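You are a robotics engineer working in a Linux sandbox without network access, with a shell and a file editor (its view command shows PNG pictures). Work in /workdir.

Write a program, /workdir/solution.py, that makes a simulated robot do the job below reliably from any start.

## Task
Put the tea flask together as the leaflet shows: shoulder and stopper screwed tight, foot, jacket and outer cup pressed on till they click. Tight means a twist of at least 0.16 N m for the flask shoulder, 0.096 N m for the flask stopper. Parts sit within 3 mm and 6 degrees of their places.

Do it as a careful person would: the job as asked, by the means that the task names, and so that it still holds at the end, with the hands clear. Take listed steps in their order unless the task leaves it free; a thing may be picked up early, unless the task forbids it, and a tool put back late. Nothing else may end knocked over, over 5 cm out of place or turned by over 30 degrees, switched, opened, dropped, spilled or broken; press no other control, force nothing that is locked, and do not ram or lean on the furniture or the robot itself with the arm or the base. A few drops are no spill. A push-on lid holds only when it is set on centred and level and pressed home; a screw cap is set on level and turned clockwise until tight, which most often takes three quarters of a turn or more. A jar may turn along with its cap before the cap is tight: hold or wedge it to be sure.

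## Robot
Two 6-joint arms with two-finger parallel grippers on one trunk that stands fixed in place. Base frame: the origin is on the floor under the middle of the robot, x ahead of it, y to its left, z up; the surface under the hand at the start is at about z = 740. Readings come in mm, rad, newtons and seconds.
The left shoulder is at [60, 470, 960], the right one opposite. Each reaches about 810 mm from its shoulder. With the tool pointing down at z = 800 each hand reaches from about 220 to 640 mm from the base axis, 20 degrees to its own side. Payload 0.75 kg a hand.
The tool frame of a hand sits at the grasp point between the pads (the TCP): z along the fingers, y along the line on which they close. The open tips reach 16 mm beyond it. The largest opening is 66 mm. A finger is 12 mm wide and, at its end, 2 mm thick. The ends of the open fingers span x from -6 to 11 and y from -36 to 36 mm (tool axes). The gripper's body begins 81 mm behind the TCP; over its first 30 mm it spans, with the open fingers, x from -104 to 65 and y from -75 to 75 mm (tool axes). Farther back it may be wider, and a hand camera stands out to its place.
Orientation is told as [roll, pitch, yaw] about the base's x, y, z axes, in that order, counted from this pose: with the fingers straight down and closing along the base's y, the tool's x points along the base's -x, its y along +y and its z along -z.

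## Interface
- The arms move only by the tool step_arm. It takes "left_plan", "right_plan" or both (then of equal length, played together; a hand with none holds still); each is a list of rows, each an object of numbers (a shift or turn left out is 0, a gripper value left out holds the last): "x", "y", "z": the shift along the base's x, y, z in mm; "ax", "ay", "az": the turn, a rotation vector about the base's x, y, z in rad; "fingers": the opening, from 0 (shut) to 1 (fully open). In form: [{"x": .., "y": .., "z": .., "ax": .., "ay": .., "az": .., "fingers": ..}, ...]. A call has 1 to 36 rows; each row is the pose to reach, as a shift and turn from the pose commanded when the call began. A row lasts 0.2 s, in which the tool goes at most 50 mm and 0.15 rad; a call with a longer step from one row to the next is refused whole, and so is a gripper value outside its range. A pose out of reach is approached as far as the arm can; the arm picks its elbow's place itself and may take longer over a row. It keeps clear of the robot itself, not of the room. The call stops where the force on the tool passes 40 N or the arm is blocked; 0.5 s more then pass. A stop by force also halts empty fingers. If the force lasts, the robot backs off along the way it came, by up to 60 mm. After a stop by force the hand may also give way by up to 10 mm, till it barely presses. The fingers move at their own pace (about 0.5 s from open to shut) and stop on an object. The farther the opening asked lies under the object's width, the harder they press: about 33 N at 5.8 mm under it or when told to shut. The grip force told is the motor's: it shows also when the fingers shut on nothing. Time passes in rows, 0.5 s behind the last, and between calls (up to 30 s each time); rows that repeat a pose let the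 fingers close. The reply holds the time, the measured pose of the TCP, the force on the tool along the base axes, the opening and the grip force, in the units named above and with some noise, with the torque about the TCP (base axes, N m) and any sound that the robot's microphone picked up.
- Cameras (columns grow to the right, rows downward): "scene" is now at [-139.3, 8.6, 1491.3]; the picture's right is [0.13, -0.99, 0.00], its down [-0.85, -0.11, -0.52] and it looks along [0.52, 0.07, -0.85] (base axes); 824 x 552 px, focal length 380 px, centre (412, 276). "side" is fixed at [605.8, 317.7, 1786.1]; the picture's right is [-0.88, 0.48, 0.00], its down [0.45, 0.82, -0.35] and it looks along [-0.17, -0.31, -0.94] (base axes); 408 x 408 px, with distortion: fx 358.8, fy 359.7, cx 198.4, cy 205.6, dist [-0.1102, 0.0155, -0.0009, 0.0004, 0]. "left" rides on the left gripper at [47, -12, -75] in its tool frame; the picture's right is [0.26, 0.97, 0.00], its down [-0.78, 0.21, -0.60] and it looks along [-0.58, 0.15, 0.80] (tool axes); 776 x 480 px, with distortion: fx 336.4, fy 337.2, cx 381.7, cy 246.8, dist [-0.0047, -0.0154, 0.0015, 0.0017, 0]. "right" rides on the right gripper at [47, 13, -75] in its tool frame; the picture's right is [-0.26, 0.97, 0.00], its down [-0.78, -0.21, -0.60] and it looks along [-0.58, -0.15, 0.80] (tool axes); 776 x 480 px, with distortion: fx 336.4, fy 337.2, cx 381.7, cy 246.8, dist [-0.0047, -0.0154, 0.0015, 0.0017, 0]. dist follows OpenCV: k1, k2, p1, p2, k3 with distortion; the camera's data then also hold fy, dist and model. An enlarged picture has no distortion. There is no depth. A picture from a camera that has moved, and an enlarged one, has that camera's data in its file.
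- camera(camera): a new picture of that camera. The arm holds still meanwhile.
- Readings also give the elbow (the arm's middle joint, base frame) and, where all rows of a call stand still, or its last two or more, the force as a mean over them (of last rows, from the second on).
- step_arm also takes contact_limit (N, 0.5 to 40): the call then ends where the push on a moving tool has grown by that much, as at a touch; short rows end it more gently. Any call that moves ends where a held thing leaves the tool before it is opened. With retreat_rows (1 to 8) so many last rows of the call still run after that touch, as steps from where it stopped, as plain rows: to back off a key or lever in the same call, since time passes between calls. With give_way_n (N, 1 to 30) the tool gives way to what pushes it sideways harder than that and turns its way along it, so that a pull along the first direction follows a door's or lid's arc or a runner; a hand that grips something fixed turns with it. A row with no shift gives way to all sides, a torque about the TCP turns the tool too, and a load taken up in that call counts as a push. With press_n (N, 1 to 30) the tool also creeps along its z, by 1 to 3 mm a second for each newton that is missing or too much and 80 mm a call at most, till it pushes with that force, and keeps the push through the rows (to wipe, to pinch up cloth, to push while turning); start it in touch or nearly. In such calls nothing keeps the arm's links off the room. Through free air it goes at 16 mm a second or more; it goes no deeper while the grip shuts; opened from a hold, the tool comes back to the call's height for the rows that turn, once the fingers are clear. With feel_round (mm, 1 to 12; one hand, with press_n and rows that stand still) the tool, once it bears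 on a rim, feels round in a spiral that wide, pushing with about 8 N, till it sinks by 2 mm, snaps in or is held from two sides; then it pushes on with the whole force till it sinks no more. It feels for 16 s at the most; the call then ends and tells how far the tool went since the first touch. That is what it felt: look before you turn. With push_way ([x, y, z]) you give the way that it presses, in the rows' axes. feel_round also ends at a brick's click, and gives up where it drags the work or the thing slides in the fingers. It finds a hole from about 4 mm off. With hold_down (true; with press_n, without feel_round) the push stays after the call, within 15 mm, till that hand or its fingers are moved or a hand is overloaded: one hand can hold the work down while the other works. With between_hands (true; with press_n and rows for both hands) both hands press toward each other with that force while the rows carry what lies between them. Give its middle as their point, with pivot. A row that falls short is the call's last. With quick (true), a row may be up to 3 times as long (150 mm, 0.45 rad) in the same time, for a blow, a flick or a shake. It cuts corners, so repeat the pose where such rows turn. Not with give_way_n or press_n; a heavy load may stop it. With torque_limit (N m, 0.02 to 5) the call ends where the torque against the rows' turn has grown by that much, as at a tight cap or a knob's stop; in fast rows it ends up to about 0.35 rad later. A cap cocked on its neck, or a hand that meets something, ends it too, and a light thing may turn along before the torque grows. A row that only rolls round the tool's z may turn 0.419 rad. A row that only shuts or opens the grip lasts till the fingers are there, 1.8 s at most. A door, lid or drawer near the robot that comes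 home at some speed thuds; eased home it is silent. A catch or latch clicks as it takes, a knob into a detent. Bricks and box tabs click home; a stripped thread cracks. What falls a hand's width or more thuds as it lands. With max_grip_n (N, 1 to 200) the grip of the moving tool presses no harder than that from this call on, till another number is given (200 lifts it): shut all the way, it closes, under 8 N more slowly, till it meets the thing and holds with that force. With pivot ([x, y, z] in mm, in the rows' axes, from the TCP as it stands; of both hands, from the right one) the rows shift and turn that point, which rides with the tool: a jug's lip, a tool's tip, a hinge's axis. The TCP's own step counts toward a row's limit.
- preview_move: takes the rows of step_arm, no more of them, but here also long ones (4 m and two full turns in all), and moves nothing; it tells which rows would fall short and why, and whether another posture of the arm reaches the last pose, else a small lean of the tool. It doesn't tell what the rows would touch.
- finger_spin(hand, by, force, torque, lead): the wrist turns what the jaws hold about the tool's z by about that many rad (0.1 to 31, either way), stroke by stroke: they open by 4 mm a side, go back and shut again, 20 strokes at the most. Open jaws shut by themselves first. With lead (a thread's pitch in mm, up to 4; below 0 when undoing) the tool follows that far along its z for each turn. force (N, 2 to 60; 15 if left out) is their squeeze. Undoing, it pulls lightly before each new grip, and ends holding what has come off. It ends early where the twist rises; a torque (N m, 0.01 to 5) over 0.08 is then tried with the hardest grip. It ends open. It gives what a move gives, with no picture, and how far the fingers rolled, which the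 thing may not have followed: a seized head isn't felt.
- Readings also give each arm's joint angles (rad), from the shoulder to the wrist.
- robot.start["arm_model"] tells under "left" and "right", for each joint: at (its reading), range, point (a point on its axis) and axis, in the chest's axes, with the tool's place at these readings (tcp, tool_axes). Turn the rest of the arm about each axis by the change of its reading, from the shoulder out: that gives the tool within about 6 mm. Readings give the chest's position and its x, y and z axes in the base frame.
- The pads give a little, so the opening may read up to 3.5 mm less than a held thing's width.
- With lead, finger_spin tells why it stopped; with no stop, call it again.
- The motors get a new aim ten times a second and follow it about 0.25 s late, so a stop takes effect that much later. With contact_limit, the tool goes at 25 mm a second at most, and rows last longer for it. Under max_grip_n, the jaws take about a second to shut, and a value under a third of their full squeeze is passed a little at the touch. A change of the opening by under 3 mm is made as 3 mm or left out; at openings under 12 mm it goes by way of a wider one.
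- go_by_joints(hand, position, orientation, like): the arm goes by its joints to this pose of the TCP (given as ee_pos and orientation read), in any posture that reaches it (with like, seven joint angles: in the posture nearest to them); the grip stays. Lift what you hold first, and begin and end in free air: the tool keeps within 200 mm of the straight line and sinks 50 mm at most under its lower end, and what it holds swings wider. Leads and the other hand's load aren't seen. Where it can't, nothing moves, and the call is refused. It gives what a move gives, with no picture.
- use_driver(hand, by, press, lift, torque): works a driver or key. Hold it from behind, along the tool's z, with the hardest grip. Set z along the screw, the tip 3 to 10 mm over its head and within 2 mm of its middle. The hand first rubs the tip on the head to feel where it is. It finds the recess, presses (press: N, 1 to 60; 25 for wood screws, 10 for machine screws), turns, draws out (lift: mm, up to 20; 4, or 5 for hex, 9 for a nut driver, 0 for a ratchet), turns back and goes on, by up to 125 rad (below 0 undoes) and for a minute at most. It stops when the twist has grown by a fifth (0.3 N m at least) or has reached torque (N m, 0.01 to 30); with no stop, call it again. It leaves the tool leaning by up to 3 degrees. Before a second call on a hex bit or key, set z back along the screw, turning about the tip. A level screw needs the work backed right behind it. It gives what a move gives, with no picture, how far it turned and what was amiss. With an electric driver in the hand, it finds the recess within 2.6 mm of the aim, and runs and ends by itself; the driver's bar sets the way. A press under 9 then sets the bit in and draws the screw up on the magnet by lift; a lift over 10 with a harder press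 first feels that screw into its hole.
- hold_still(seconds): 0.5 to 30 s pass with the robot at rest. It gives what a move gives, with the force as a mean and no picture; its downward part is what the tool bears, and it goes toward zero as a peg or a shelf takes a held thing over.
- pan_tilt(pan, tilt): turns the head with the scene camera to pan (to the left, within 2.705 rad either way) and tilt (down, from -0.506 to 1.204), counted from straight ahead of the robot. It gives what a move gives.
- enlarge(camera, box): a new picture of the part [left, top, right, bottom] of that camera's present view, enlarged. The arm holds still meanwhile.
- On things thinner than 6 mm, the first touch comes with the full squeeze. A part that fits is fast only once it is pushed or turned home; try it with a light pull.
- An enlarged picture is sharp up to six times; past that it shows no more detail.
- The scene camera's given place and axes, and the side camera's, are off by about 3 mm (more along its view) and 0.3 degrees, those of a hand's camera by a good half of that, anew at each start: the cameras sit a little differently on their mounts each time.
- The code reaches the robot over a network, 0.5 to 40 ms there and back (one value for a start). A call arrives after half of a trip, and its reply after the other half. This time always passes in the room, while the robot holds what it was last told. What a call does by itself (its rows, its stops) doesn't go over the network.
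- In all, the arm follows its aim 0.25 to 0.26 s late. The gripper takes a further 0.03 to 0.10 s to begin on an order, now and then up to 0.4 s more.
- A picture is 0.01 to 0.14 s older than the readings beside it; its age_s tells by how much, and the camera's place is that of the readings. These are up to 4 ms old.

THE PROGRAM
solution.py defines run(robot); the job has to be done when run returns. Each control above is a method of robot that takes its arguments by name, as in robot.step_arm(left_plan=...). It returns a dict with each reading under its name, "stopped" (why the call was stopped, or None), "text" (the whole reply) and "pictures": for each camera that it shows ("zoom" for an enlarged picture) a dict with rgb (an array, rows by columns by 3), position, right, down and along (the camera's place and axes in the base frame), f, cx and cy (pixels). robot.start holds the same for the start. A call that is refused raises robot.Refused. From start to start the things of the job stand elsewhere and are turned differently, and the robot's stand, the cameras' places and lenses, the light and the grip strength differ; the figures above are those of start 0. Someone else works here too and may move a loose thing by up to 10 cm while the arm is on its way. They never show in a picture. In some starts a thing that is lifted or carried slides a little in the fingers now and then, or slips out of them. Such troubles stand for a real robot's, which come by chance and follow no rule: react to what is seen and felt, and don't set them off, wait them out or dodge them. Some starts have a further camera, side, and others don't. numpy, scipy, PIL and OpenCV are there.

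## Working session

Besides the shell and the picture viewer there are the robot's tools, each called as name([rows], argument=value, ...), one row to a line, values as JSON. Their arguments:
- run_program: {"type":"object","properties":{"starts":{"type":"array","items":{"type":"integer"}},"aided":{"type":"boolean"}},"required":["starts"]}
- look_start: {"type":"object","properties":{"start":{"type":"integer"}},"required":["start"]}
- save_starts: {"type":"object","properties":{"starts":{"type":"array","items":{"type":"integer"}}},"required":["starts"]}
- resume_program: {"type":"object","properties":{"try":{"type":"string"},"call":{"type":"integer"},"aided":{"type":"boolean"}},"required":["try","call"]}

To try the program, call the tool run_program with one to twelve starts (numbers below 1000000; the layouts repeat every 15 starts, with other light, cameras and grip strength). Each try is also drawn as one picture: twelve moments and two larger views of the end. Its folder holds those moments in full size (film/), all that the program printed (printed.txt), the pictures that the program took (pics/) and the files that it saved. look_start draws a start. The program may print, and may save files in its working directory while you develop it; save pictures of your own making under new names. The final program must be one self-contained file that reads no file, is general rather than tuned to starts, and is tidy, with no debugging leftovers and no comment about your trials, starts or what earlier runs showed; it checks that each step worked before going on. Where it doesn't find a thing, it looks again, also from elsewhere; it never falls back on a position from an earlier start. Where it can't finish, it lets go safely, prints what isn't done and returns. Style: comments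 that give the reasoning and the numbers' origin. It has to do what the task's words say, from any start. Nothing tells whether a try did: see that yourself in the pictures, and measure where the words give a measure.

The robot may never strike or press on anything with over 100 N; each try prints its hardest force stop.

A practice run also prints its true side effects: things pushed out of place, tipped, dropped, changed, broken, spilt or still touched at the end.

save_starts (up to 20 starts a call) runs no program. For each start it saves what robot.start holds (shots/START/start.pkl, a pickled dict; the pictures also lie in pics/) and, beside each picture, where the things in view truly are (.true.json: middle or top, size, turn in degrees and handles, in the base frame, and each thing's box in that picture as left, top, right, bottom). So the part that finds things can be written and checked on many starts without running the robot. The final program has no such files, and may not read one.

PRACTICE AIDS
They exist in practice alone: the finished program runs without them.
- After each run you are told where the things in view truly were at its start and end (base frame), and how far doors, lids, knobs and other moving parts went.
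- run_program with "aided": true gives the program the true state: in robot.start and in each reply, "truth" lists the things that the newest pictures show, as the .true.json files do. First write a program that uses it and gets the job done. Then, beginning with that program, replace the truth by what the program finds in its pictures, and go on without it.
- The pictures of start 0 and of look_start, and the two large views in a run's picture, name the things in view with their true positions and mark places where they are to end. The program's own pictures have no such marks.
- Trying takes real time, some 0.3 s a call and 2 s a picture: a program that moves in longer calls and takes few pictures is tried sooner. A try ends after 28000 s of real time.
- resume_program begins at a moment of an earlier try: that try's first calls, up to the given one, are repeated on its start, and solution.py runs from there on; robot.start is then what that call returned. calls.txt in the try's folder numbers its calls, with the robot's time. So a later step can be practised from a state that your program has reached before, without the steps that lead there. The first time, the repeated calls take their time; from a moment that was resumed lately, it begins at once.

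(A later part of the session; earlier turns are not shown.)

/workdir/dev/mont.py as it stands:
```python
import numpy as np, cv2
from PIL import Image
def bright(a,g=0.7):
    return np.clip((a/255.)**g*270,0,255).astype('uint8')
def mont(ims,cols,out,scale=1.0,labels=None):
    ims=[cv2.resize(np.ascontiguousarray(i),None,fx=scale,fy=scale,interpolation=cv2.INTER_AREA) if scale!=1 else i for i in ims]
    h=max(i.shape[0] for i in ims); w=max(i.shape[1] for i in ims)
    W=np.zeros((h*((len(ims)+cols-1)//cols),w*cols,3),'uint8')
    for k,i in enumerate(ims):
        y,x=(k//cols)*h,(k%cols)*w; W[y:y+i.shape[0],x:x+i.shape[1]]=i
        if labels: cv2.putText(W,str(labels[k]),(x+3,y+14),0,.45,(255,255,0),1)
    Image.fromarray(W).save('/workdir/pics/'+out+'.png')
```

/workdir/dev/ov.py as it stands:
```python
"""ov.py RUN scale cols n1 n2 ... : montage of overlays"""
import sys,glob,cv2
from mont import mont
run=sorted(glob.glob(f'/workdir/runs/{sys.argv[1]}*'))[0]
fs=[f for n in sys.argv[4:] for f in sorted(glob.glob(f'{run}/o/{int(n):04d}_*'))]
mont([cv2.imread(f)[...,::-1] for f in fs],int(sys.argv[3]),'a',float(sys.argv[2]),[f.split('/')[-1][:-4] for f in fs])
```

run_program(starts=[0,5,11,14], aided=true)

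```text
start 0: the program ran to its end; ended at 888 s after 588 calls; force stops 0; side effects: none; picture: runs/024_start0/film.png
truly, at the start (base frame, mm): flask boot middle [537.0, 70.0, 746.0], turned 22.0 degrees; liner cushion middle [631.0, 151.0, 752.0], turned -52.0 degrees; steel liner middle [375.0, 269.0, 764.0], turned -146.0 degrees; carry loop middle [457.0, -291.0, 748.0], turned 63.0 degrees; neck gasket middle [393.0, -18.0, 745.0], turned 147.0 degrees; tea strainer middle [522.0, -10.0, 767.0], turned -5.0 degrees; inner cup middle [449.0, -174.0, 764.0], turned 50.0 degrees; flask foot middle [537.0, 203.0, 755.0], turned -169.0 degrees; flask jacket middle [277.0, 268.0, 772.0], turned 101.0 degrees; flask shoulder middle [291.0, -50.0, 767.0], turned 9.0 degrees; flask stopper middle [609.0, -89.0, 753.0], turned -34.0 degrees; outer cup middle [377.0, 471.0, 766.0], turned -74.0 degrees; liner block middle [610.0, 290.0, 752.0], turned -90.0 degrees
truly, at the end (base frame, mm): flask boot middle [351.0, 102.0, 746.0], turned 6.0 degrees; liner cushion middle [351.0, 102.0, 772.0], turned 19.0 degrees; steel liner middle [351.0, 103.0, 855.0], turned -16.0 degrees; carry loop middle [364.0, 110.0, 890.0], turned 31.0 degrees; neck gasket middle [352.0, 102.0, 938.0], turned -78.0 degrees; tea strainer middle [522.0, -10.0, 767.0], turned -5.0 degrees; inner cup middle [449.0, -174.0, 764.0], turned 50.0 degrees; flask foot middle [351.0, 102.0, 759.0], turned -98.0 degrees; flask jacket middle [351.0, 102.0, 839.0], turned 100.0 degrees; flask shoulder middle [311.0, 287.0, 767.0], turned 40.0 degrees; flask stopper middle [609.0, -89.0, 753.0], turned -34.0 degrees; outer cup middle [377.0, 471.0, 766.0], turned -74.0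 degrees
8 -0.70] [ 0.87 -0.71] [0.86 0.86]
511 ferry shoulder left lean 0.00 [287.42 -46.63 767.00] -> [316.00 284.00 740.00]
515 sight left shoulder [-2.32 -0.48 -3.01] [ 3.15  0.35 -0.21] support 0.83
515   miss 56.00 [ 6.33 -0.78  7.34] 3.12
515   miss 27.00 [  6.33  -0.78 -21.66] 3.12
520 sight left shoulder [0.01 0.70 0.12] [-0.04  0.27  0.05] support 0.77
520   miss 27.00 [ 0.61  0.08 -0.36] 0.21
520   miss 0 [  0.61   0.08 -27.36] 0.21
522 sight left shoulder [-0.17  0.66 -0.01] [ 0.06 -0.25  0.03] support 0.78
522   miss 0 [-0.23  0.10 -0.09] 0.35
523 gripped shoulder 40.30 41
525 held shoulder [-0.30 -0.03  0.31] [-0.35  0.28  0.00] 0.77 40.30 TRUE [291.0, -50.0, 805.0] size [60.0, 60.0, 54.0] tilt 0 yaw 9.0 z [778.0, 832.0]
529   lower 2.00 [-0.93 -0.12  0.15] [-0.61  0.96  2.02]
530   lower 4.50 [-0.35 -0.36  1.02] [-0.21  0.35  2.62]
531   lower 7.00 [-0.27 -0.68  0.64] [0.08 0.34 2.26]
532   lower 9.50 [-0.11 -0.67  0.95] [0.29 0.06 2.50]
533   lower 12.00 [ 0.68 -1.21  1.24] [ 1.08 -1.43  2.77]
534   lower 14.50 [ 1.14 -1.51  1.37] [ 1.14 -0.42  2.71]
535   lower 17.00 [ 0.72 -1.42  1.71] [ 0.80 -0.52  3.39]
536   lower 19.50 [ 1.30 -1.73  3.90] [-1.22  0.71 10.01]
541 locate shoulder [-14.67  12.02] 0.87 TRUE [311.0, 287.0, 767.0] size [60.0, 60.0, 54.0] tilt 0 yaw 40.0 z [740.0, 794.0]
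gasket: the hands have no room to work on the gasket
542 TROUBLE gasket the hands have no room to work on the gasket
552 flask [ 0.01 -0.02] [ 0.02 -0.03] [0.87 0.87]
gasket: the hands have no room to work on the gasket
553 TROUBLE gasket the hands have no room to work on the gasket
559 flask [-0.01  0.00] [-0.01 -0.01] [0.86 0.86]
gasket: the hands have no room to work on the gasket
560 TROUBLE gasket the hands have no room to work on the gasket
566 flask [0.00 0.00] [ 0.00 -0.00] [0.87 0.87]
gasket: the hands have no room to work on the gasket
567 TROUBLE gasket the hands have no room to work on the gasket
573 flask [0.01 0.00] [ 0.00 -0.01] [0.87 0.87]
gasket: the hands have no room to work on the gasket
574 TROUBLE gasket the hands have no room to work on the gasket
580 flask [-0.00  0.01] [-0.00 -0.00] [0.87 0.87]
gasket: the hands have no room to work on the gasket
581 TROUBLE gasket the hands have no room to work on the gasket
587 flask [-0.01  0.00] [-0.01 -0.01] [0.87 0.87]
gasket: the hands have no room to work on the gasket
588 TROUBLE gasket the hands have no room to work on the gasket
Not put in: gasket, strainer, shoulder, stopper, inner cup, outer cup

start 5: the program ran to its end; ended at 1235 s after 803 calls; force stops 0; side effects: none; picture: runs/024_start5/film.png
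truly, at the start (base frame, mm): flask boot middle [657.0, 200.0, 746.0], turned 126.0 degrees; liner cushion middle [458.0, 180.0, 752.0], turned -11.0 degrees; steel liner middle [603.0, 309.0, 764.0], turned -95.0 degrees; carry loop middle [562.0, 64.0, 748.0], turned 62.0 degrees; neck gasket middle [539.0, -143.0, 745.0], turned -57.0 degrees; tea strainer middle [566.0, 180.0, 767.0], turned -178.0 degrees; inner cup middle [424.0, -81.0, 764.0], turned -59.0 degrees; flask foot middle [384.0, 354.0, 755.0], turned 3.0 degrees; flask jacket middle [389.0, 643.0, 772.0], turned 140.0 degrees; flask shoulder middle [389.0, 94.0, 767.0], turned 142.0 degrees; flask stopper middle [675.0, 69.0, 753.0], turned 153.0 degrees; outer cup middle [297.0, 507.0, 766.0], turned 18.0 degrees
truly, at the end (base frame, mm): flask boot middle [372.0, 124.0, 746.0], turned 94.0 degrees; liner cushion middle [372.0, 124.0, 772.0], turned 62.0 degrees; steel liner middle [372.0, 124.0, 856.0], turned 32.0 degrees; carry loop middle [562.0, 64.0, 748.0], turned 62.0 degrees; neck gasket middle [539.0, -143.0, 745.0], turned -57.0 degrees; tea strainer middle [566.0, 180.0, 767.0], turned -178.0 degrees; inner cup middle [424.0, -81.0, 764.0], turned -59.0 degrees; flask foot middle [372.0, 124.0, 759.0], turned 58.0 degrees; flask jacket middle [372.0, 124.0, 839.0], turned 125.0 degrees; flask shoulder middle [463.0, 426.0, 767.0], turned -177.0 degrees; flask stopper middle [675.0, 69.0, 753.0], turned 153.0 degrees; outer cup middle [297.0, 507.0, 766.0], turned 18.0 degrees
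657 seated? jacket 1.63 0.60 0.43 True TRUE [372.0, 124.0, 839.0] size [65.0, 65.0, 158.0] tilt 0 yaw 125.0 z [760.0, 918.0]
657 ==== checkpoint loop sim 980.6 real 1223 cpu 250
658 glance inner cup 0.00 0
658 ferry loop left lean 22.00 [551.85  41.68 748.00] -> [492.00 262.00 740.00]
665 sight left loop [-10.03   6.55 -10.95] [-3.96 -4.16 -3.34] support 0.50
loop: the loop is not where it was
665 TROUBLE loop the loop is not where it was
679 flask [0.39 0.29] [0.59 0.30] [0.83 0.75]
680 ferry loop left lean 22.00 [551.85  41.68 748.00] -> [492.00 262.00 740.00]
684 sight left loop [-4.13 10.81 -4.44] [-4.33 -0.92 -4.18] support 0.52
loop: the loop is not where it was
684 TROUBLE loop the loop is not where it was
698 flask [ 0.00 -0.01] [ 0.20 -0.01] [0.84 0.75]
699 ferry loop left lean 22.00 [551.85  41.68 748.00] -> [492.00 262.00 740.00]
703 sight left loop [-8.03  7.14 -8.00] [-4.10 -2.38 -2.64] support 0.51
loop: the loop is not where it was
703 TROUBLE loop the loop is not where it was
717 flask [-0.00 -0.01] [ 0.19 -0.01] [0.84 0.75]
718 ferry loop left lean 22.00 [551.85  41.69 748.00] -> [492.00 262.00 740.00]
722 sight left loop [-6.35  8.96 -2.12] [-3.81 -0.63 -2.62] support 0.53
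loop: the loop is not where it was
722 TROUBLE loop the loop is not where it was
736 flask [-0.00  0.03] [0.19 0.03] [0.84 0.75]
737 ferry loop left lean 22.00 [551.86  41.68 748.00] -> [492.00 262.00 740.00]
741 sight left loop [ -5.62   8.19 -13.59] [-5.00 -3.98 -5.19] support 0.57
loop: the loop is not where it was
741 TROUBLE loop the loop is not where it was
755 flask [ 0.01 -0.01] [ 0.20 -0.00] [0.83 0.75]
756 ferry loop left lean 22.00 [551.85  41.68 748.00] -> [492.00 262.00 740.00]
760 sight left loop [-9.01  8.13 -4.63] [-4.85 -0.40 -0.48] support 0.52
loop: the loop is not where it was
760 TROUBLE loop the loop is not where it was
774 flask [-0.02 -0.01] [ 0.16 -0.01] [0.84 0.75]
775 ferry loop left lean 22.00 [551.85  41.68 748.00] -> [492.00 262.00 740.00]
779 sight left loop [-6.20  9.28 -7.14] [-4.62 -1.70 -3.36] support 0.47
loop: the loop is not where it was
779 TROUBLE loop the loop is not where it was
793 flask [0.04 0.02] [0.22 0.03] [0.83 0.75]
794 ferry loop left lean 22.00 [551.85  41.69 748.00] -> [492.00 262.00 740.00]
798 sight left loop [-7.79  7.47 -7.08] [-4.13 -1.99 -2.52] support 0.50
loop: the loop is not where it was
798 TROUBLE loop the loop is not where it was
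Not put in: loop, gasket, strainer, shoulder, stopper, inner cup, outer cup

start 11: the program ran to its end; ended at 3014 s after 2199 calls; force stops 1, the hardest at 40 N; side effects: none; picture: runs/024_start11/film.png
truly, at the start (base frame, mm): flask boot middle [464.0, 192.0, 746.0], turned 0.0 degrees; liner cushion middle [468.0, 302.0, 752.0], turned 2.0 degrees; steel liner middle [285.0, 379.0, 764.0], turned 27.0 degrees; carry loop middle [623.0, -208.0, 748.0], turned -75.0 degrees; neck gasket middle [389.0, -38.0, 745.0], turned -117.0 degrees; tea strainer middle [677.0, 119.0, 767.0], turned -156.0 degrees; inner cup middle [496.0, -164.0, 764.0], turned 48.0 degrees; flask foot middle [631.0, 18.0, 755.0], turned -131.0 degrees; flask jacket middle [434.0, 399.0, 772.0], turned 15.0 degrees; flask shoulder middle [560.0, 149.0, 767.0], turned 102.0 degrees; flask stopper middle [466.0, -32.0, 753.0], turned 128.0 degrees; outer cup middle [392.0, 106.0, 766.0], turned 70.0 degrees
truly, at the end (base frame, mm): flask boot middle [376.0, 162.0, 746.0], turned -25.0 degrees; liner cushion middle [376.0, 162.0, 772.0], turned 48.0 degrees; steel liner middle [376.0, 162.0, 855.0], turned 39.0 degrees; carry loop middle [363.0, 154.0, 890.0], turned -148.0 degrees; neck gasket middle [377.0, 162.0, 925.0], turned 63.0 degrees; tea strainer middle [677.0, 119.0, 767.0], turned -156.0 degrees; inner cup middle [496.0, -164.0, 764.0], turned 48.0 degrees; flask foot middle [376.0, 162.0, 759.0], turned -66.0 degrees; flask jacket middle [376.0, 162.0, 839.0], turned 108.0 degrees; flask shoulder middle [560.0, 149.0, 767.0], turned 102.0 degrees; flask stopper middle [461.0, 2.0, 753.0], turned 141.0 degrees; outer cup middle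 [397.0, 526.0, 766.0], turned 130.0 degrees
rt 0.95
2142   miss 49.50 [-8.17 -0.73  3.89] 0.63
2144 sight right stopper [0.39 0.08 0.45] [-0.56  0.32 -0.03] support 0.92
2144   miss 49.50 [ 0.43 -1.01  0.05] 0.74
2144   miss 20.50 [  0.43  -1.01 -28.95] 0.74
2147 sight right stopper [-1.17 -0.39 -0.00] [ 0.19 -0.24  0.07] support 0.88
2147   miss 20.50 [-0.41  0.80 -0.74] 0.48
2147   miss 0 [ -0.41   0.80 -21.24] 0.48
2149 sight right stopper [-0.73 -0.18 -0.45] [ 0.48 -0.39  0.05] support 0.93
2149   miss 0 [0.14 0.96 0.52] 0.51
2150 gripped stopper 36.70 38.60
2152 held stopper [0.09 1.15 1.22] [-0.88  2.08 -0.01] 0.87 36.70 TRUE [453.0, -3.0, 792.0] size [39.0, 39.0, 26.0] tilt 0 yaw 142.0 z [779.0, 805.0]
2155   lower 2.00 [-0.40 -0.23 -0.80] [1.53 1.99 2.24]
2156   lower 4.50 [-0.29 -0.24 -1.00] [1.19 0.97 2.34]
2157   lower 7.00 [-0.21 -0.18 -0.80] [1.47 1.19 2.14]
2158   lower 9.50 [-0.29  0.13  0.51] [0.88 0.76 3.05]
2159   lower 12.00 [-0.06  0.45  2.91] [-1.96 -2.48  5.95]
2164 locate stopper [5.55 6.67] 0.99 TRUE [454.0, -5.0, 753.0] size [39.0, 39.0, 26.0] tilt 0 yaw 142.0 z [740.0, 766.0]
2165 ferry stopper right lean 12.00 [453.41   3.96 753.00] -> [448.00  -2.00 740.00]
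2168 sight right stopper [ 7.39  6.99 -1.43] [-0.36  0.50  0.13] support 0.95
2168   miss 49.50 [-7.73 -1.22  4.04] 0.30
2170 sight right stopper [0.90 0.08 0.37] [-0.35  0.33 -0.09] support 0.92
2170   miss 49.50 [-0.09 -0.12  0.47] 0.44
2170   miss 20.50 [ -0.09  -0.12 -28.53] 0.44
2176 sight right stopper [-1.22 -0.21 -0.11] [ 0.23 -0.20  0.09] support 0.88
2176   miss 20.50 [-0.25  0.95 -0.44] 0.44
2176   miss 0 [ -0.25   0.95 -20.94] 0.44
2179 sight right stopper [-0.79  0.42 -0.02] [ 0.29 -0.16  0.12] support 0.91
2179   miss 0 [-0.33  0.85 -0.34] 0.28
2180 gripped stopper 36.50 38.60
2182 held stopper [ 0.06 -0.00  1.89] [-0.78  2.86 -0.00] 0.86 36.50 TRUE [455.0, -4.0, 794.0] size [39.0, 39.0, 26.0] tilt 0 yaw 142.0 z [781.0, 807.0]
2185   lower 2.00 [ 0.25 -0.17  0.26] [1.77 1.94 2.00]
2186   lower 4.50 [ 0.23 -0.15  0.26] [1.10 1.13 2.21]
2187   lower 7.00 [-0.37 -0.75 -1.00] [-0.99 -1.31  2.12]
2188   lower 9.50 [-0.22 -0.46  0.08] [-1.39 -2.42  3.36]
2189   lower 12.00 [-0.05 -0.29  2.57] [-3.36 -4.54  6.10]
2194 locate stopper [13.15 13.66] 0.99 TRUE [461.0, 2.0, 753.0] size [39.0, 39.0, 26.0] tilt 0 yaw 141.0 z [740.0, 766.0]
gasket: the gasket cannot be brought within reach
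2194 TROUBLE gasket the gasket cannot be brought within reach
Not put in: gasket, strainer, shoulder, stopper, inner cup, outer cup

start 14: the program ran to its end; ended at 801 s after 431 calls; force stops 0; side effects: none; picture: runs/024_start14/film.png
truly, at the start (base frame, mm): flask boot middle [360.0, 167.0, 746.0], turned -61.0 degrees; liner cushion middle [475.0, 289.0, 752.0], turned 12.0 degrees; steel liner middle [362.0, 474.0, 764.0], turned 20.0 degrees; carry loop middle [391.0, -27.0, 748.0], turned 25.0 degrees; neck gasket middle [453.0, 175.0, 745.0], turned 7.0 degrees; tea strainer middle [536.0, -45.0, 767.0], turned -171.0 degrees; inner cup middle [371.0, -158.0, 764.0], turned -104.0 degrees; flask foot middle [527.0, 66.0, 755.0], turned -133.0 degrees; flask jacket middle [715.0, 205.0, 772.0], turned 78.0 degrees; flask shoulder middle [594.0, 229.0, 767.0], turned 104.0 degrees; flask stopper middle [526.0, -267.0, 753.0], turned -20.0 degrees; outer cup middle [337.0, 273.0, 766.0], turned 72.0 degrees; liner block middle [610.0, 340.0, 752.0], turned -90.0 degrees; flask leaflet middle [740.0, -167.0, 873.0], turned -98.0 degrees
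truly, at the end (base frame, mm): flask boot middle [349.0, 130.0, 746.0], turned -64.0 degrees; liner cushion middle [348.0, 130.0, 772.0], turned 74.0 degrees; steel liner middle [346.0, 135.0, 856.0], turned 30.0 degrees; carry loop middle [391.0, -27.0, 748.0], turned 25.0 degrees; neck gasket middle [453.0, 175.0, 745.0], turned 7.0 degrees; tea strainer middle [536.0, -45.0, 767.0], turned -171.0 degrees; inner cup middle [371.0, -158.0, 764.0], turned -104.0 degrees; flask foot middle [349.0, 130.0, 759.0], turned -59.0 degrees; flask jacket middle [715.0, 205.0, 772.0], turned 78.0 degrees; flask shoulder middle [594.0, 229.0, 767.0], turned 104.0 degrees; flask stopper middle [526.0, -267.0, 753.0], turned -20.0 degrees; outer cup middle [337.0, 273.0, 766.0], turned 72.0 degrees
ze [47.0, 47.0, 170.0] tilt 4 yaw 30.0 z [769.0, 943.0]
345 sight left liner [-1.75  3.68 -0.70] [ 0.89 -0.26  0.25] support 0.26
liner: the liner is not where it was
345 TROUBLE liner the liner is not where it was
362 flask [-0.14 -0.04] [-4.05  3.41] [0.65 0.50]
362 found liner None TRUE [346.0, 135.0, 856.0] size [47.0, 47.0, 170.0] tilt 4 yaw 30.0 z [769.0, 943.0]
362 found gasket None TRUE [453.0, 175.0, 745.0] size [45.0, 45.0, 10.0] tilt 0 yaw 7.0 z [740.0, 750.0]
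366 inspect liner flask [0.11 0.04] host [-0.04 -0.04] loose [-2.35  5.31 -2.22] [-4.35 -0.63  0.00] cam [-6.11  4.35  5.65] [-3.12 -2.54  2.16] [0.99 0.95 0.80 0.87] [119 163 251 205]
366 seated? liner 0.84 3.03 4.40 False TRUE [346.0, 135.0, 856.0] size [47.0, 47.0, 170.0] tilt 4 yaw 30.0 z [769.0, 943.0]
370 sight left liner [ 1.29 -1.30  4.81] [ 1.09 -0.80  0.14] support 0.25
liner: the liner is not where it was
370 TROUBLE liner the liner is not where it was
387 flask [-0.13 -0.04] [-0.19  2.99] [0.63 0.51]
387 found liner None TRUE [346.0, 135.0, 856.0] size [47.0, 47.0, 170.0] tilt 4 yaw 30.0 z [769.0, 943.0]
387 found gasket None TRUE [453.0, 175.0, 745.0] size [45.0, 45.0, 10.0] tilt 0 yaw 7.0 z [740.0, 750.0]
391 inspect liner flask [0.14 0.04] host [ 0.03 -0.04] loose [-2.62  5.23 -2.04] [-4.29 -0.79  0.00] cam [-5.13 -6.49 -1.21] [-5.92 -2.86  0.43] [0.99 0.97 0.82 0.87] [106 163 252 206]
391 seated? liner 0.88 3.21 4.36 False TRUE [346.0, 135.0, 856.0] size [47.0, 47.0, 170.0] tilt 4 yaw 30.0 z [769.0, 943.0]
395 sight left liner [ 2.44 -2.75  4.45] [ 0.67 -0.99  0.20] support 0.23
liner: the liner is not where it was
395 TROUBLE liner the liner is not where it was
412 flask [-0.12 -0.06] [-3.96  3.36] [0.64 0.51]
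412 found liner None TRUE [346.0, 135.0, 856.0] size [47.0, 47.0, 170.0] tilt 4 yaw 30.0 z [769.0, 943.0]
412 found gasket None TRUE [453.0, 175.0, 745.0] size [45.0, 45.0, 10.0] tilt 0 yaw 7.0 z [740.0, 750.0]
416 inspect liner flask [0.16 0.06] host [ 0.08 -0.18] loose [ -0.38   5.12 -12.83] [-5.05  1.38 -0.00] cam [-14.04  -5.18  -0.91] [-5.76 -0.44  1.20] [0.84 0.97 0.88 0.88] [ 90 157 255 195]
416 seated? liner 2.48 -7.47 5.24 False TRUE [346.0, 135.0, 856.0] size [47.0, 47.0, 170.0] tilt 4 yaw 30.0 z [769.0, 943.0]
420 sight left liner [-0.65  2.30  1.10] [ 1.66 -1.36  0.32] support 0.27
liner: the liner is not where it was
420 TROUBLE liner the liner is not where it was
Not put in: liner, jacket, loop, gasket, strainer, shoulder, stopper, inner cup, outer cup
```

```bash
cd /workdir/runs && for n in 0 5 11 14; do echo "== $n"; grep -E "TROUBLE|checkpoint|ferry|!!|seated" 024_start$n/printed.txt | cut -c1-150 | awk '!/TROUBLE/ || !seen[$3 $4 $5 $6 $7]++' | head -32; done
```

```text
== 0
12 ==== checkpoint boot sim 10.5 real 9 cpu 1
19 ferry boot left lean 0.00 [532.48  74.70 746.50] -> [340.00 100.00 740.00]
52 ferry boot left lean 0.00 [338.54 114.01 746.50] -> [340.00 100.00 740.00]
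79 ==== checkpoint foot sim 122.8 real 118 cpu 24
116   !! step_arm ['heard: snap'] None
123 seated? foot 0.84 0.29 1.15 True TRUE [350.0, 101.0, 759.0] size [59.0, 59.0, 30.0] tilt 0 yaw -96.0 z [744.0, 774.0]
123 ==== checkpoint cushion sim 182.0 real 166 cpu 27
124 ferry cushion left lean 30.00 [626.33 156.84 752.00] -> [492.00 306.00 740.00]
188 seated? cushion 0.69 0.85 1.80 False TRUE [351.0, 102.0, 772.0] size [40.0, 38.0, 24.0] tilt 0 yaw 19.0 z [760.0, 784.0]
188 ==== checkpoint liner sim 284.3 real 249 cpu 32
239 seated? liner 0.62 1.78 0.39 False TRUE [351.0, 103.0, 855.0] size [47.0, 47.0, 170.0] tilt 0 yaw -17.0 z [770.0, 940.0]
239 ==== checkpoint jacket sim 365.6 real 330 cpu 38
308   !! step_arm ['heard: snap'] None
315 seated? jacket 0.92 0.91 0.28 True TRUE [351.0, 102.0, 839.0] size [65.0, 65.0, 158.0] tilt 0 yaw 102.0 z [760.0, 918.0]
315 ==== checkpoint loop sim 474.9 real 458 cpu 48
316 ferry loop right lean 37.00 [ 448.15 -299.97  748.00] -> [514.00  64.00 740.00]
407 seated? loop 0.57 0.15 0.03 False TRUE [364.0, 109.0, 890.0] size [98.0, 68.0, 16.0] tilt 0 yaw 28.0 z [882.0, 898.0]
407 ==== checkpoint gasket sim 624.8 real 585 cpu 59
455 seated? gasket 0.49 15.62 10.06 False TRUE [351.0, 103.0, 941.0] size [45.0, 45.0, 10.0] tilt 10 yaw -80.0 z [930.0, 951.0]
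494 TROUBLE gasket the hand does not get round the gasket
495   !! step_arm ["left hand out of reach, approached as far as the arm can: row 1 (row 1: the arm can't take that pose from this posture; short by 0
511 ferry shoulder left lean 0.00 [287.42 -46.63 767.00] -> [316.00 284.00 740.00]
542 TROUBLE gasket the hands have no room to work on the gasket
== 5
12 ==== checkpoint boot sim 10.4 real 8 cpu 1
22 ferry shoulder left lean 0.00 [386.63  85.03 767.00] -> [470.00 416.00 740.00]
48 ferry boot left lean 22.00 [653.57 189.22 746.50] -> [340.00 130.00 740.00]
76 TROUBLE boot the boot is not where it was
91 ferry boot left lean 22.00 [654.15 186.78 746.50] -> [340.00 130.00 740.00]
129 ==== checkpoint foot sim 196.9 real 190 cpu 50
167   !! step_arm ['heard: snap'] None
174 seated? foot 0.66 -0.01 1.16 True TRUE [337.0, 132.0, 759.0] size [59.0, 59.0, 30.0] tilt 0 yaw 64.0 z [744.0, 774.0]
174 ==== checkpoint cushion sim 256.1 real 247 cpu 56
217 seated? cushion 0.48 0.54 2.19 False TRUE [338.0, 131.0, 772.0] size [40.0, 38.0, 24.0] tilt 0 yaw 64.0 z [760.0, 784.0]
217 ==== checkpoint liner sim 322.4 real 305 cpu 63
280 seated? liner 0.78 1.27 5.09 False TRUE [336.0, 137.0, 856.0] size [47.0, 47.0, 170.0] tilt 5 yaw 33.0 z [769.0, 943.0]
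280 TROUBLE liner the liner does not sit as it should
304 seated? liner 0.61 3.45 5.32 False TRUE [336.0, 137.0, 856.0] size [47.0, 47.0, 170.0] tilt 5 yaw 33.0 z [769.0, 943.0]
330 seated? liner 1.37 0.26 4.87 False TRUE [337.0, 138.0, 856.0] size [47.0, 47.0, 170.0] tilt 5 yaw 40.0 z [769.0, 943.0]
330 ==== checkpoint jacket sim 513.9 real 493 cpu 95
524 TROUBLE jacket the jacket does not come in line
650   !! step_arm ['heard: snap'] None
657 seated? jacket 1.63 0.60 0.43 True TRUE [372.0, 124.0, 839.0] size [65.0, 65.0, 158.0] tilt 0 yaw 125.0 z [760.0, 918.0]
657 ==== checkpoint loop sim 980.6 real 1223 cpu 250
658 ferry loop left lean 22.00 [551.85  41.68 748.00] -> [492.00 262.00 740.00]
665 TROUBLE loop the loop is not where it was
680 ferry loop left lean 22.00 [551.85  41.68 748.00] -> [492.00 262.00 740.00]
699 ferry loop left lean 22.00 [551.85  41.68 748.00] -> [492.00 262.00 740.00]
718 ferry loop left lean 22.00 [551.85  41.69 748.00] -> [492.00 262.00 740.00]
737 ferry loop left lean 22.00 [551.86  41.68 748.00] -> [492.00 262.00 740.00]
756 ferry loop left lean 22.00 [551.85  41.68 748.00] -> [492.00 262.00 740.00]
775 ferry loop left lean 22.00 [551.85  41.68 748.00] -> [492.00 262.00 740.00]
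794 ferry loop left lean 22.00 [551.85  41.69 748.00] -> [492.00 262.00 740.00]
== 11
12 ==== checkpoint boot sim 10.8 real 9 cpu 1
19 ferry outer cup left lean 0.00 [392.60 114.00 766.00] -> [382.00 526.00 740.00]
47 ferry boot left lean 0.00 [464.61 201.20 746.50] -> [380.00 140.00 740.00]
76 ==== checkpoint foot sim 113.8 real 111 cpu 23
77 ferry foot left lean 43.00 [631.81  27.09 755.00] -> [580.00 570.00 740.00]
92   !! step_arm [] stopped in row 9 (left hand): the held thing left the tool; the commanded pose is now the measured one
92 TROUBLE foot the left arm was stopped: stopped in row 9 (left hand): the held thing left the tool; the commanded pose is now the measured one
104 ferry foot left lean 43.00 [622.44  14.78 755.00] -> [580.00 570.00 740.00]
149 TROUBLE foot the fingers missed the foot
206   !! step_arm ['heard: snap'] None
213 seated? foot 0.76 0.18 0.69 True TRUE [370.0, 155.0, 759.0] size [59.0, 59.0, 30.0] tilt 0 yaw -51.0 z [744.0, 774.0]
213 ==== checkpoint cushion sim 329.2 real 292 cpu 62
278 seated? cushion 0.59 0.29 1.45 False TRUE [370.0, 154.0, 772.0] size [40.0, 38.0, 24.0] tilt 0 yaw 63.0 z [760.0, 784.0]
278 ==== checkpoint liner sim 415.6 real 375 cpu 72
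350 seated? liner 0.91 1.62 0.49 False TRUE [370.0, 155.0, 855.0] size [47.0, 47.0, 170.0] tilt 0 yaw 54.0 z [770.0, 940.0]
350 ==== checkpoint jacket sim 514.9 real 478 cpu 81
450   !! step_arm ['heard: snap'] None
457 seated? jacket 1.11 1.02 0.28 True TRUE [371.0, 163.0, 839.0] size [65.0, 65.0, 158.0] tilt 0 yaw 110.0 z [760.0, 918.0]
457 ==== checkpoint loop sim 658.4 real 683 cpu 111
458 ferry loop right lean 12.00 [ 620.73 -184.75  748.00] -> [272.00  20.00 740.00]
527 TROUBLE loop the hand does not get round the loop
539 ferry loop right lean 12.00 [ 620.75 -184.75  748.00] -> [272.00  20.00 740.00]
641 seated? loop 0.43 0.28 0.42 False TRUE [359.0, 155.0, 890.0] size [98.0, 68.0, 16.0] tilt 0 yaw -146.0 z [882.0, 898.0]
641 ==== checkpoint gasket sim 921.9 real 901 cpu 134
714 seated? gasket 1.08 16.27 10.68 False TRUE [374.0, 164.0, 941.0] size [45.0, 45.0, 10.0] tilt 11 yaw 66.0 z [931.0, 952.0]
756   !! step_arm [] stopped in row 4 (left hand): the force on the tool passed its limit at 40 N (the readings are from after the stop); the commande
756 TROUBLE gasket the left arm was stopped: stopped in row 4 (left hand): the force on the tool passed its limit at 40 N (the readings are from after
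773 ferry stopper right lean 12.00 [466.62 -23.70 753.00] -> [448.00  -2.00 740.00]
800 ferry stopper right lean 12.00 [455.39   7.31 753.00] -> [448.00  -2.00 740.00]
825 ferry stopper right lean 12.00 [452.73   3.76 753.00] -> [448.00  -2.00 740.00]
851 ferry stopper right lean 12.00 [453.76   6.39 753.00] -> [448.00  -2.00 740.00]
877 ferry stopper right lean 12.00 [453.53   6.56 753.00] -> [448.00  -2.00 740.00]
== 14
12 ==== checkpoint boot sim 10.4 real 9 cpu 1
19 ferry boot left lean 0.00 [357.68 162.71 746.50] -> [340.00 110.00 740.00]
46 ==== checkpoint foot sim 67.1 real 82 cpu 20
47 ferry foot left lean 12.00 [523.05  62.48 755.00] -> [492.00 416.00 740.00]
129   !! step_arm ['heard: snap'] None
136 seated? foot 1.03 -0.03 1.33 True TRUE [349.0, 130.0, 759.0] size [59.0, 59.0, 30.0] tilt 0 yaw -59.0 z [744.0, 774.0]
136 ==== checkpoint cushion sim 185.7 real 173 cpu 29
176 seated? cushion 0.80 0.72 2.01 False TRUE [349.0, 130.0, 772.0] size [40.0, 38.0, 24.0] tilt 0 yaw 74.0 z [760.0, 784.0]
176 ==== checkpoint liner sim 247.0 real 229 cpu 33
231 seated? liner 0.35 2.71 4.23 False TRUE [346.0, 135.0, 856.0] size [47.0, 47.0, 170.0] tilt 4 yaw 30.0 z [769.0, 943.0]
231 TROUBLE liner the liner does not sit as it should
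252 seated? liner 1.96 -8.67 5.14 False TRUE [346.0, 135.0, 856.0] size [47.0, 47.0, 170.0] tilt 4 yaw 30.0 z [769.0, 943.0]
269 seated? liner 1.74 -9.28 5.30 False TRUE [346.0, 135.0, 856.0] size [47.0, 47.0, 170.0] tilt 4 yaw 30.0 z [769.0, 943.0]
290 seated? liner 1.74 -9.05 4.99 False TRUE [346.0, 135.0, 856.0] size [47.0, 47.0, 170.0] tilt 4 yaw 30.0 z [769.0, 943.0]
295 TROUBLE liner the liner is not where it was
316 seated? liner 0.66 3.14 4.29 False TRUE [346.0, 135.0, 856.0] size [47.0, 47.0, 170.0] tilt 4 yaw 30.0 z [769.0, 943.0]
341 seated? liner 2.11 -8.46 5.17 False TRUE [346.0, 135.0, 856.0] size [47.0, 47.0, 170.0] tilt 4 yaw 30.0 z [769.0, 943.0]
366 seated? liner 0.84 3.03 4.40 False TRUE [346.0, 135.0, 856.0] size [47.0, 47.0, 170.0] tilt 4 yaw 30.0 z [769.0, 943.0]
391 seated? liner 0.88 3.21 4.36 False TRUE [346.0, 135.0, 856.0] size [47.0, 47.0, 170.0] tilt 4 yaw 30.0 z [769.0, 943.0]
416 seated? liner 2.48 -7.47 5.24 False TRUE [346.0, 135.0, 856.0] size [47.0, 47.0, 170.0] tilt 4 yaw 30.0 z [769.0, 943.0]
```

```bash
cd /workdir/runs && awk '$1>=430 && $1<=511' 024_start0/printed.txt | cut -c1-230 | head -90
```

```text
432 inspect gasket flask [0.48 0.07] host [-0.21 -0.06] loose [-7.02  7.48 -0.58] [ 0.23 -0.73  0.02] cam [-3.56  1.37 -1.07] [ 1.56  1.87 -2.57] [0.95 0.86 0.92 0.90] [ 77 279 138 415]
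432   line 218 [-6.94  6.74  3.27] 1.40 [ 0.48 -1.41  2.81]
435 inspect gasket flask [-0.01  0.00] host [ 0.17 -0.25] loose [-0.35  0.19 -0.55] [-0.13  0.26 -0.00] cam [-0.32  0.59  0.42] [-0.28 -0.21 -0.14] [0.97 0.90 0.97 0.90] [ 92 247 120 416]
435   line 218 [-1.30  0.84 -0.07] 0.31 [-6.20  6.91 -3.07]
435   line 203 [-1.30  0.84 14.93] 0.31 [-6.20  6.91 -3.07]
438 inspect gasket flask [0.00 0.01] host [ 0.01 -0.16] loose [0.50 0.06 0.20] [ 0.40 -0.41  0.00] cam [-0.13  0.67  0.42] [-0.09  0.10 -0.18] [0.94 0.87 0.96 0.90] [100 308 115 426]
438   line 203 [ 0.97 -0.38  0.69] 0.57 [ 1.27 -1.23  2.67]
441 inspect gasket flask [-0.00 -0.01] host [ 0.00 -0.16] loose [-0.02 -0.10 -0.26] [-0.21  0.12 -0.00] cam [-0.26  0.41  0.19] [-0.07  0.02 -0.12] [0.94 0.87 0.96 0.90] [101 305 117 422]
441   line 203 [0.32 0.14 0.38] 0.11 [ 0.14 -0.12  1.52]
442   lower 2.38 [ 0.27 -0.49 -0.20] [ 0.55 -1.89  2.74]
443   lower 4.18 [ 0.14 -0.45  0.20] [ 0.97 -1.81  2.89]
444   lower 5.98 [ 0.12 -0.24  0.79] [ 1.20 -2.33  3.80]
445   lower 7.78 [ 0.03 -0.35  1.52] [ 1.35 -2.61  4.66]
446   lower 9.58 [ 0.29 -0.43  1.73] [ 0.65 -1.72  4.69]
447   lower 13.38 [ 0.61 -0.77  2.83] [ 1.61 -1.88  5.92]
448   lower 18.38 [ 1.59 -2.00  7.63] [ 3.58 -5.05 16.33]
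451 inspect gasket flask [-0.29 -0.05] host [-0.19  0.11] loose [ 1.74 -0.14  1.59] [ 3.34  4.37 -0.01] cam [-0.44  0.37 -0.19] [ 0.12  0.08 -0.19] [0.76 0.83 0.88 0.89] [ 85 362  95 447]
451 landed gasket 14.20 TRUE [352.0, 102.0, 941.0] size [45.0, 45.0, 10.0] tilt 10 yaw -79.0 z [930.0, 951.0]
455 inspect gasket flask [-0.34  0.14] host [-0.22 -0.14] loose [-2.44  0.28  1.36] [ 5.00  2.14 -0.26] cam [ 0.01 -0.10  0.14] [-0.01  0.01 -0.06] [0.99 0.85 0.97 0.88] [120 363 118 452]
455 seated? gasket 0.49 15.62 10.06 False TRUE [351.0, 103.0, 941.0] size [45.0, 45.0, 10.0] tilt 10 yaw -80.0 z [930.0, 951.0]
458 sight left gasket [-4.02  2.64 -3.31] [0.78 0.40 0.88] support 0.89
458   miss 15 [1.53 6.19 3.20] 0.73
458   miss -14 [  1.53   6.19 -25.80] 0.73
464 sight left gasket [-3.09  5.17  0.77] [-0.75 -0.38 -0.71] support 0.70
464   miss -14 [ 0.06  2.36 -5.07] 1.44
470 sight left gasket [-2.28  3.45 -0.18] [-0.50 -0.05 -0.69] support 0.68
470   miss -14 [-0.15  1.98 -5.00] 1.22
476 sight left gasket [-3.24  4.44 -0.09] [-0.80 -0.37 -0.32] support 0.68
476   miss -14 [-0.06  2.08 -4.91] 1.75
482 sight left gasket [-1.79  2.95  0.05] [-0.59 -0.32 -0.54] support 0.68
482   miss -14 [-0.02  2.28 -5.34] 1.04
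488 sight left gasket [-3.37  3.28 -0.44] [-0.57 -0.44 -0.34] support 0.69
488   miss -14 [-0.07  2.14 -5.34] 1.49
494 sight left gasket [-2.89  3.59 -0.44] [-0.64 -0.58  0.05] support 0.71
494 TROUBLE gasket the hand does not get round the gasket
495   !! step_arm ["left hand out of reach, approached as far as the arm can: row 1 (row 1: the arm can't take that pose from this posture; short by 0.0 mm and 0.052 rad)"] None
510 flask [ 0.88 -0.70] [ 0.87 -0.71] [0.86 0.86]
511 ferry shoulder left lean 0.00 [287.42 -46.63 767.00] -> [316.00 284.00 740.00]
```

```bash
cd /workdir/runs && awk '$1>=204 && $1<=252' 024_start14/printed.txt | cut -c1-215; echo; awk '$1>=222 && $1<=239' 024_start0/printed.txt | cut -c1-215
```

```text
205 inspect liner flask [-0.00  0.04] host [ 0.20 -0.01] loose [ 0.22 -0.39 -0.51] [-0.02  0.19  0.00] cam [1.19 0.09 0.44] [-1.64 -0.94 -0.26] [0.94 0.91 0.79 0.87] [138 239 185 208]
205   line 47 [ 0.20 -0.24 -0.42] 0.18 [ 3.82 -2.84 -6.81]
206   lower 1.58 [ 0.27 -0.45  0.59] [-3.14  3.07  2.26]
207   lower 3.38 [-0.08 -0.54  0.87] [-2.39  2.75  2.84]
208   lower 5.18 [ 0.03 -0.46  1.18] [-2.65  2.47  3.26]
209   lower 6.98 [-0.40 -0.36  0.87] [-2.14  2.74  3.06]
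210   lower 8.78 [-0.52 -0.46  1.34] [-2.43  2.92  2.76]
211   lower 11.58 [-0.02 -0.92  1.30] [-2.77  2.88  3.02]
212   lower 16.58 [ 0.67 -2.02  5.88] [-3.65  3.65  7.60]
215 inspect liner flask [0.15 0.10] host [0.07 0.02] loose [-0.28  0.42  0.54] [1.41 0.93 0.00] cam [0.50 0.39 0.95] [-0.96 -0.48 -0.07] [0.96 0.89 0.83 0.87] [120 237 193 192]
215 landed liner 6.48 TRUE [350.0, 129.0, 860.0] size [47.0, 47.0, 170.0] tilt 1 yaw 30.0 z [775.0, 946.0]
216   press 4 [ 0.80 -2.07  0.03] [-1.80  0.89  5.12] [-0.15 -0.12  0.07]
217   press 8 [ 0.81 -2.05 -0.04] [-0.50  0.73  8.43] [-0.22 -0.16 -0.02]
218   press 12 [ 0.88 -2.08 -0.14] [ 1.67 -0.99 10.26] [-0.12 -0.07 -0.02]
219   press 16 [-0.25 -1.75 -2.43] [-0.23 -0.36 13.71] [-0.20 -0.18  0.04]
220   press 16 [-0.25 -1.75 -2.43] [-0.74 -0.35 14.17] [-0.16 -0.09  0.06]
221   press 20 [-0.14 -1.58 -2.86] [ 1.98 -1.33 16.00] [-0.21 -0.12 -0.02]
222   press 24 [-1.40 -0.49 -5.96] [ 1.59 -1.28 19.37] [ 0.02 -0.03  0.01]
223   press 24 [-1.40  0.22 -8.79] [ 1.25 -0.40 21.06] [0.15 0.01 0.00]
224   press 24 [-1.32  0.45 -9.84] [ 0.97 -1.02 21.74] [0.19 0.10 0.03]
227 inspect liner flask [-0.12 -0.06] host [ 0.10 -0.31] loose [-2.31  4.04  5.39] [-4.69 -2.66  0.00] cam [0.34 0.31 1.43] [-0.78 -0.20 -0.01] [0.96 0.90 0.81 0.88] [118 237 204 186]
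227 pressed liner 2.82 TRUE [347.0, 135.0, 856.0] size [47.0, 47.0, 170.0] tilt 4 yaw 30.0 z [770.0, 943.0]
231 inspect liner flask [ 0.04 -0.11] host [-0.20 -0.11] loose [-0.54  0.78 -0.17] [-0.51 -0.31  0.00] cam [0.35 0.16 1.18] [-0.60 -0.09 -0.03] [0.98 0.89 0.92 0.87] [131 235 256 206]
231 seated? liner 0.35 2.71 4.23 False TRUE [346.0, 135.0, 856.0] size [47.0, 47.0, 170.0] tilt 4 yaw 30.0 z [769.0, 943.0]
231 TROUBLE liner the liner does not sit as it should
248 flask [-0.15 -0.04] [-2.44  3.01] [0.64 0.53]
248 found liner None TRUE [346.0, 135.0, 856.0] size [47.0, 47.0, 170.0] tilt 4 yaw 30.0 z [769.0, 943.0]
248 found gasket None TRUE [453.0, 175.0, 745.0] size [45.0, 45.0, 10.0] tilt 0 yaw 7.0 z [740.0, 750.0]
252 inspect liner flask [0.11 0.04] host [0.00 0.00] loose [  0.49   5.16 -14.01] [-4.97  1.31  0.00] cam [-1.37  4.79  8.62] [-3.69 -0.96 -1.61] [0.87 0.96 0.90 0.87] [114 160 256 194]
252 seated? liner 1.96 -8.67 5.14 False TRUE [346.0, 135.0, 856.0] size [47.0, 47.0, 170.0] tilt 4 yaw 30.0 z [769.0, 943.0]

224 inspect liner flask [ 0.11 -0.18] host [-0.17 -0.09] loose [-0.45  0.40  0.30] [ 1.38 -0.07  0.00] cam [-0.15 -0.14 -0.02] [ 0.01 -0.07  0.01] [0.98 0.92 0.89 0.88] [126 234 207 209]
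224 landed liner 6.68 TRUE [351.0, 101.0, 860.0] size [47.0, 47.0, 170.0] tilt 1 yaw -16.0 z [775.0, 945.0]
225   press 4 [ 0.38 -1.91 -0.07] [-0.78  0.00  6.49] [-0.14  0.06  0.01]
226   press 8 [ 0.48 -1.90 -0.27] [ 0.19 -0.21  9.21] [-0.27  0.14 -0.06]
227   press 12 [ 0.50 -2.32 -1.17] [ 0.44 -0.47 12.11] [-0.23  0.15 -0.04]
228   press 16 [ 0.91 -2.00 -2.18] [ 1.56 -1.55 13.62] [-0.23  0.11 -0.05]
229   press 16 [ 0.91 -2.00 -2.17] [ 1.18 -0.78 14.17] [-0.23  0.14 -0.08]
230   press 20 [ 0.60 -1.72 -6.45] [ 2.45 -1.67 14.56] [-0.25  0.06 -0.15]
231   press 20 [ 0.21 -1.84 -6.75] [ 0.31 -1.98 17.05] [-0.11  0.07 -0.10]
232   press 24 [ -0.51  -1.83 -11.67] [ 0.16 -3.03 18.25] [-0.19 -0.10 -0.05]
235 inspect liner flask [0.09 0.24] host [-0.35  0.57] loose [1.17 3.06 6.69] [-2.64  0.27 -0.02] cam [ 0.19  0.01 -0.11] [ 0.05  0.06 -0.03] [0.98 0.91 0.86 0.88] [114 235 220 207]
235 pressed liner 1.95 TRUE [351.0, 105.0, 855.0] size [47.0, 47.0, 170.0] tilt 1 yaw -17.0 z [770.0, 941.0]
239 inspect liner flask [-0.00  0.16] host [0.19 0.09] loose [-0.20 -1.51 -0.16] [ 0.96 -0.11  0.01] cam [-0.00  0.09 -0.03] [ 0.01 -0.00  0.02] [0.95 0.92 0.90 0.88] [142 234 254 207]
239 seated? liner 0.62 1.78 0.39 False TRUE [351.0, 103.0, 855.0] size [47.0, 47.0, 170.0] tilt 0 yaw -17.0 z [770.0, 940.0]
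239 ==== checkpoint jacket sim 365.6 real 330 cpu 38
```

```bash
cd /workdir/dev && python3 ov.py 024_start14 0.55 2 227 366 370 && cp ../pics/a.png ../pics/b.png && python3 ov.py 024_start5 0.6 3 665 684 76 && python3 -c "
from PIL import Image
a=Image.open('/workdir/pics/a.png');b=Image.open('/workdir/pics/b.png')
w=Image.new('RGB',(max(a.width,b.width),a.height+b.height));w.paste(b,(0,0));w.paste(a,(0,b.height));w.save('/workdir/pics/a.png');print(w.size)"
```

```text
(1760, 939)
```

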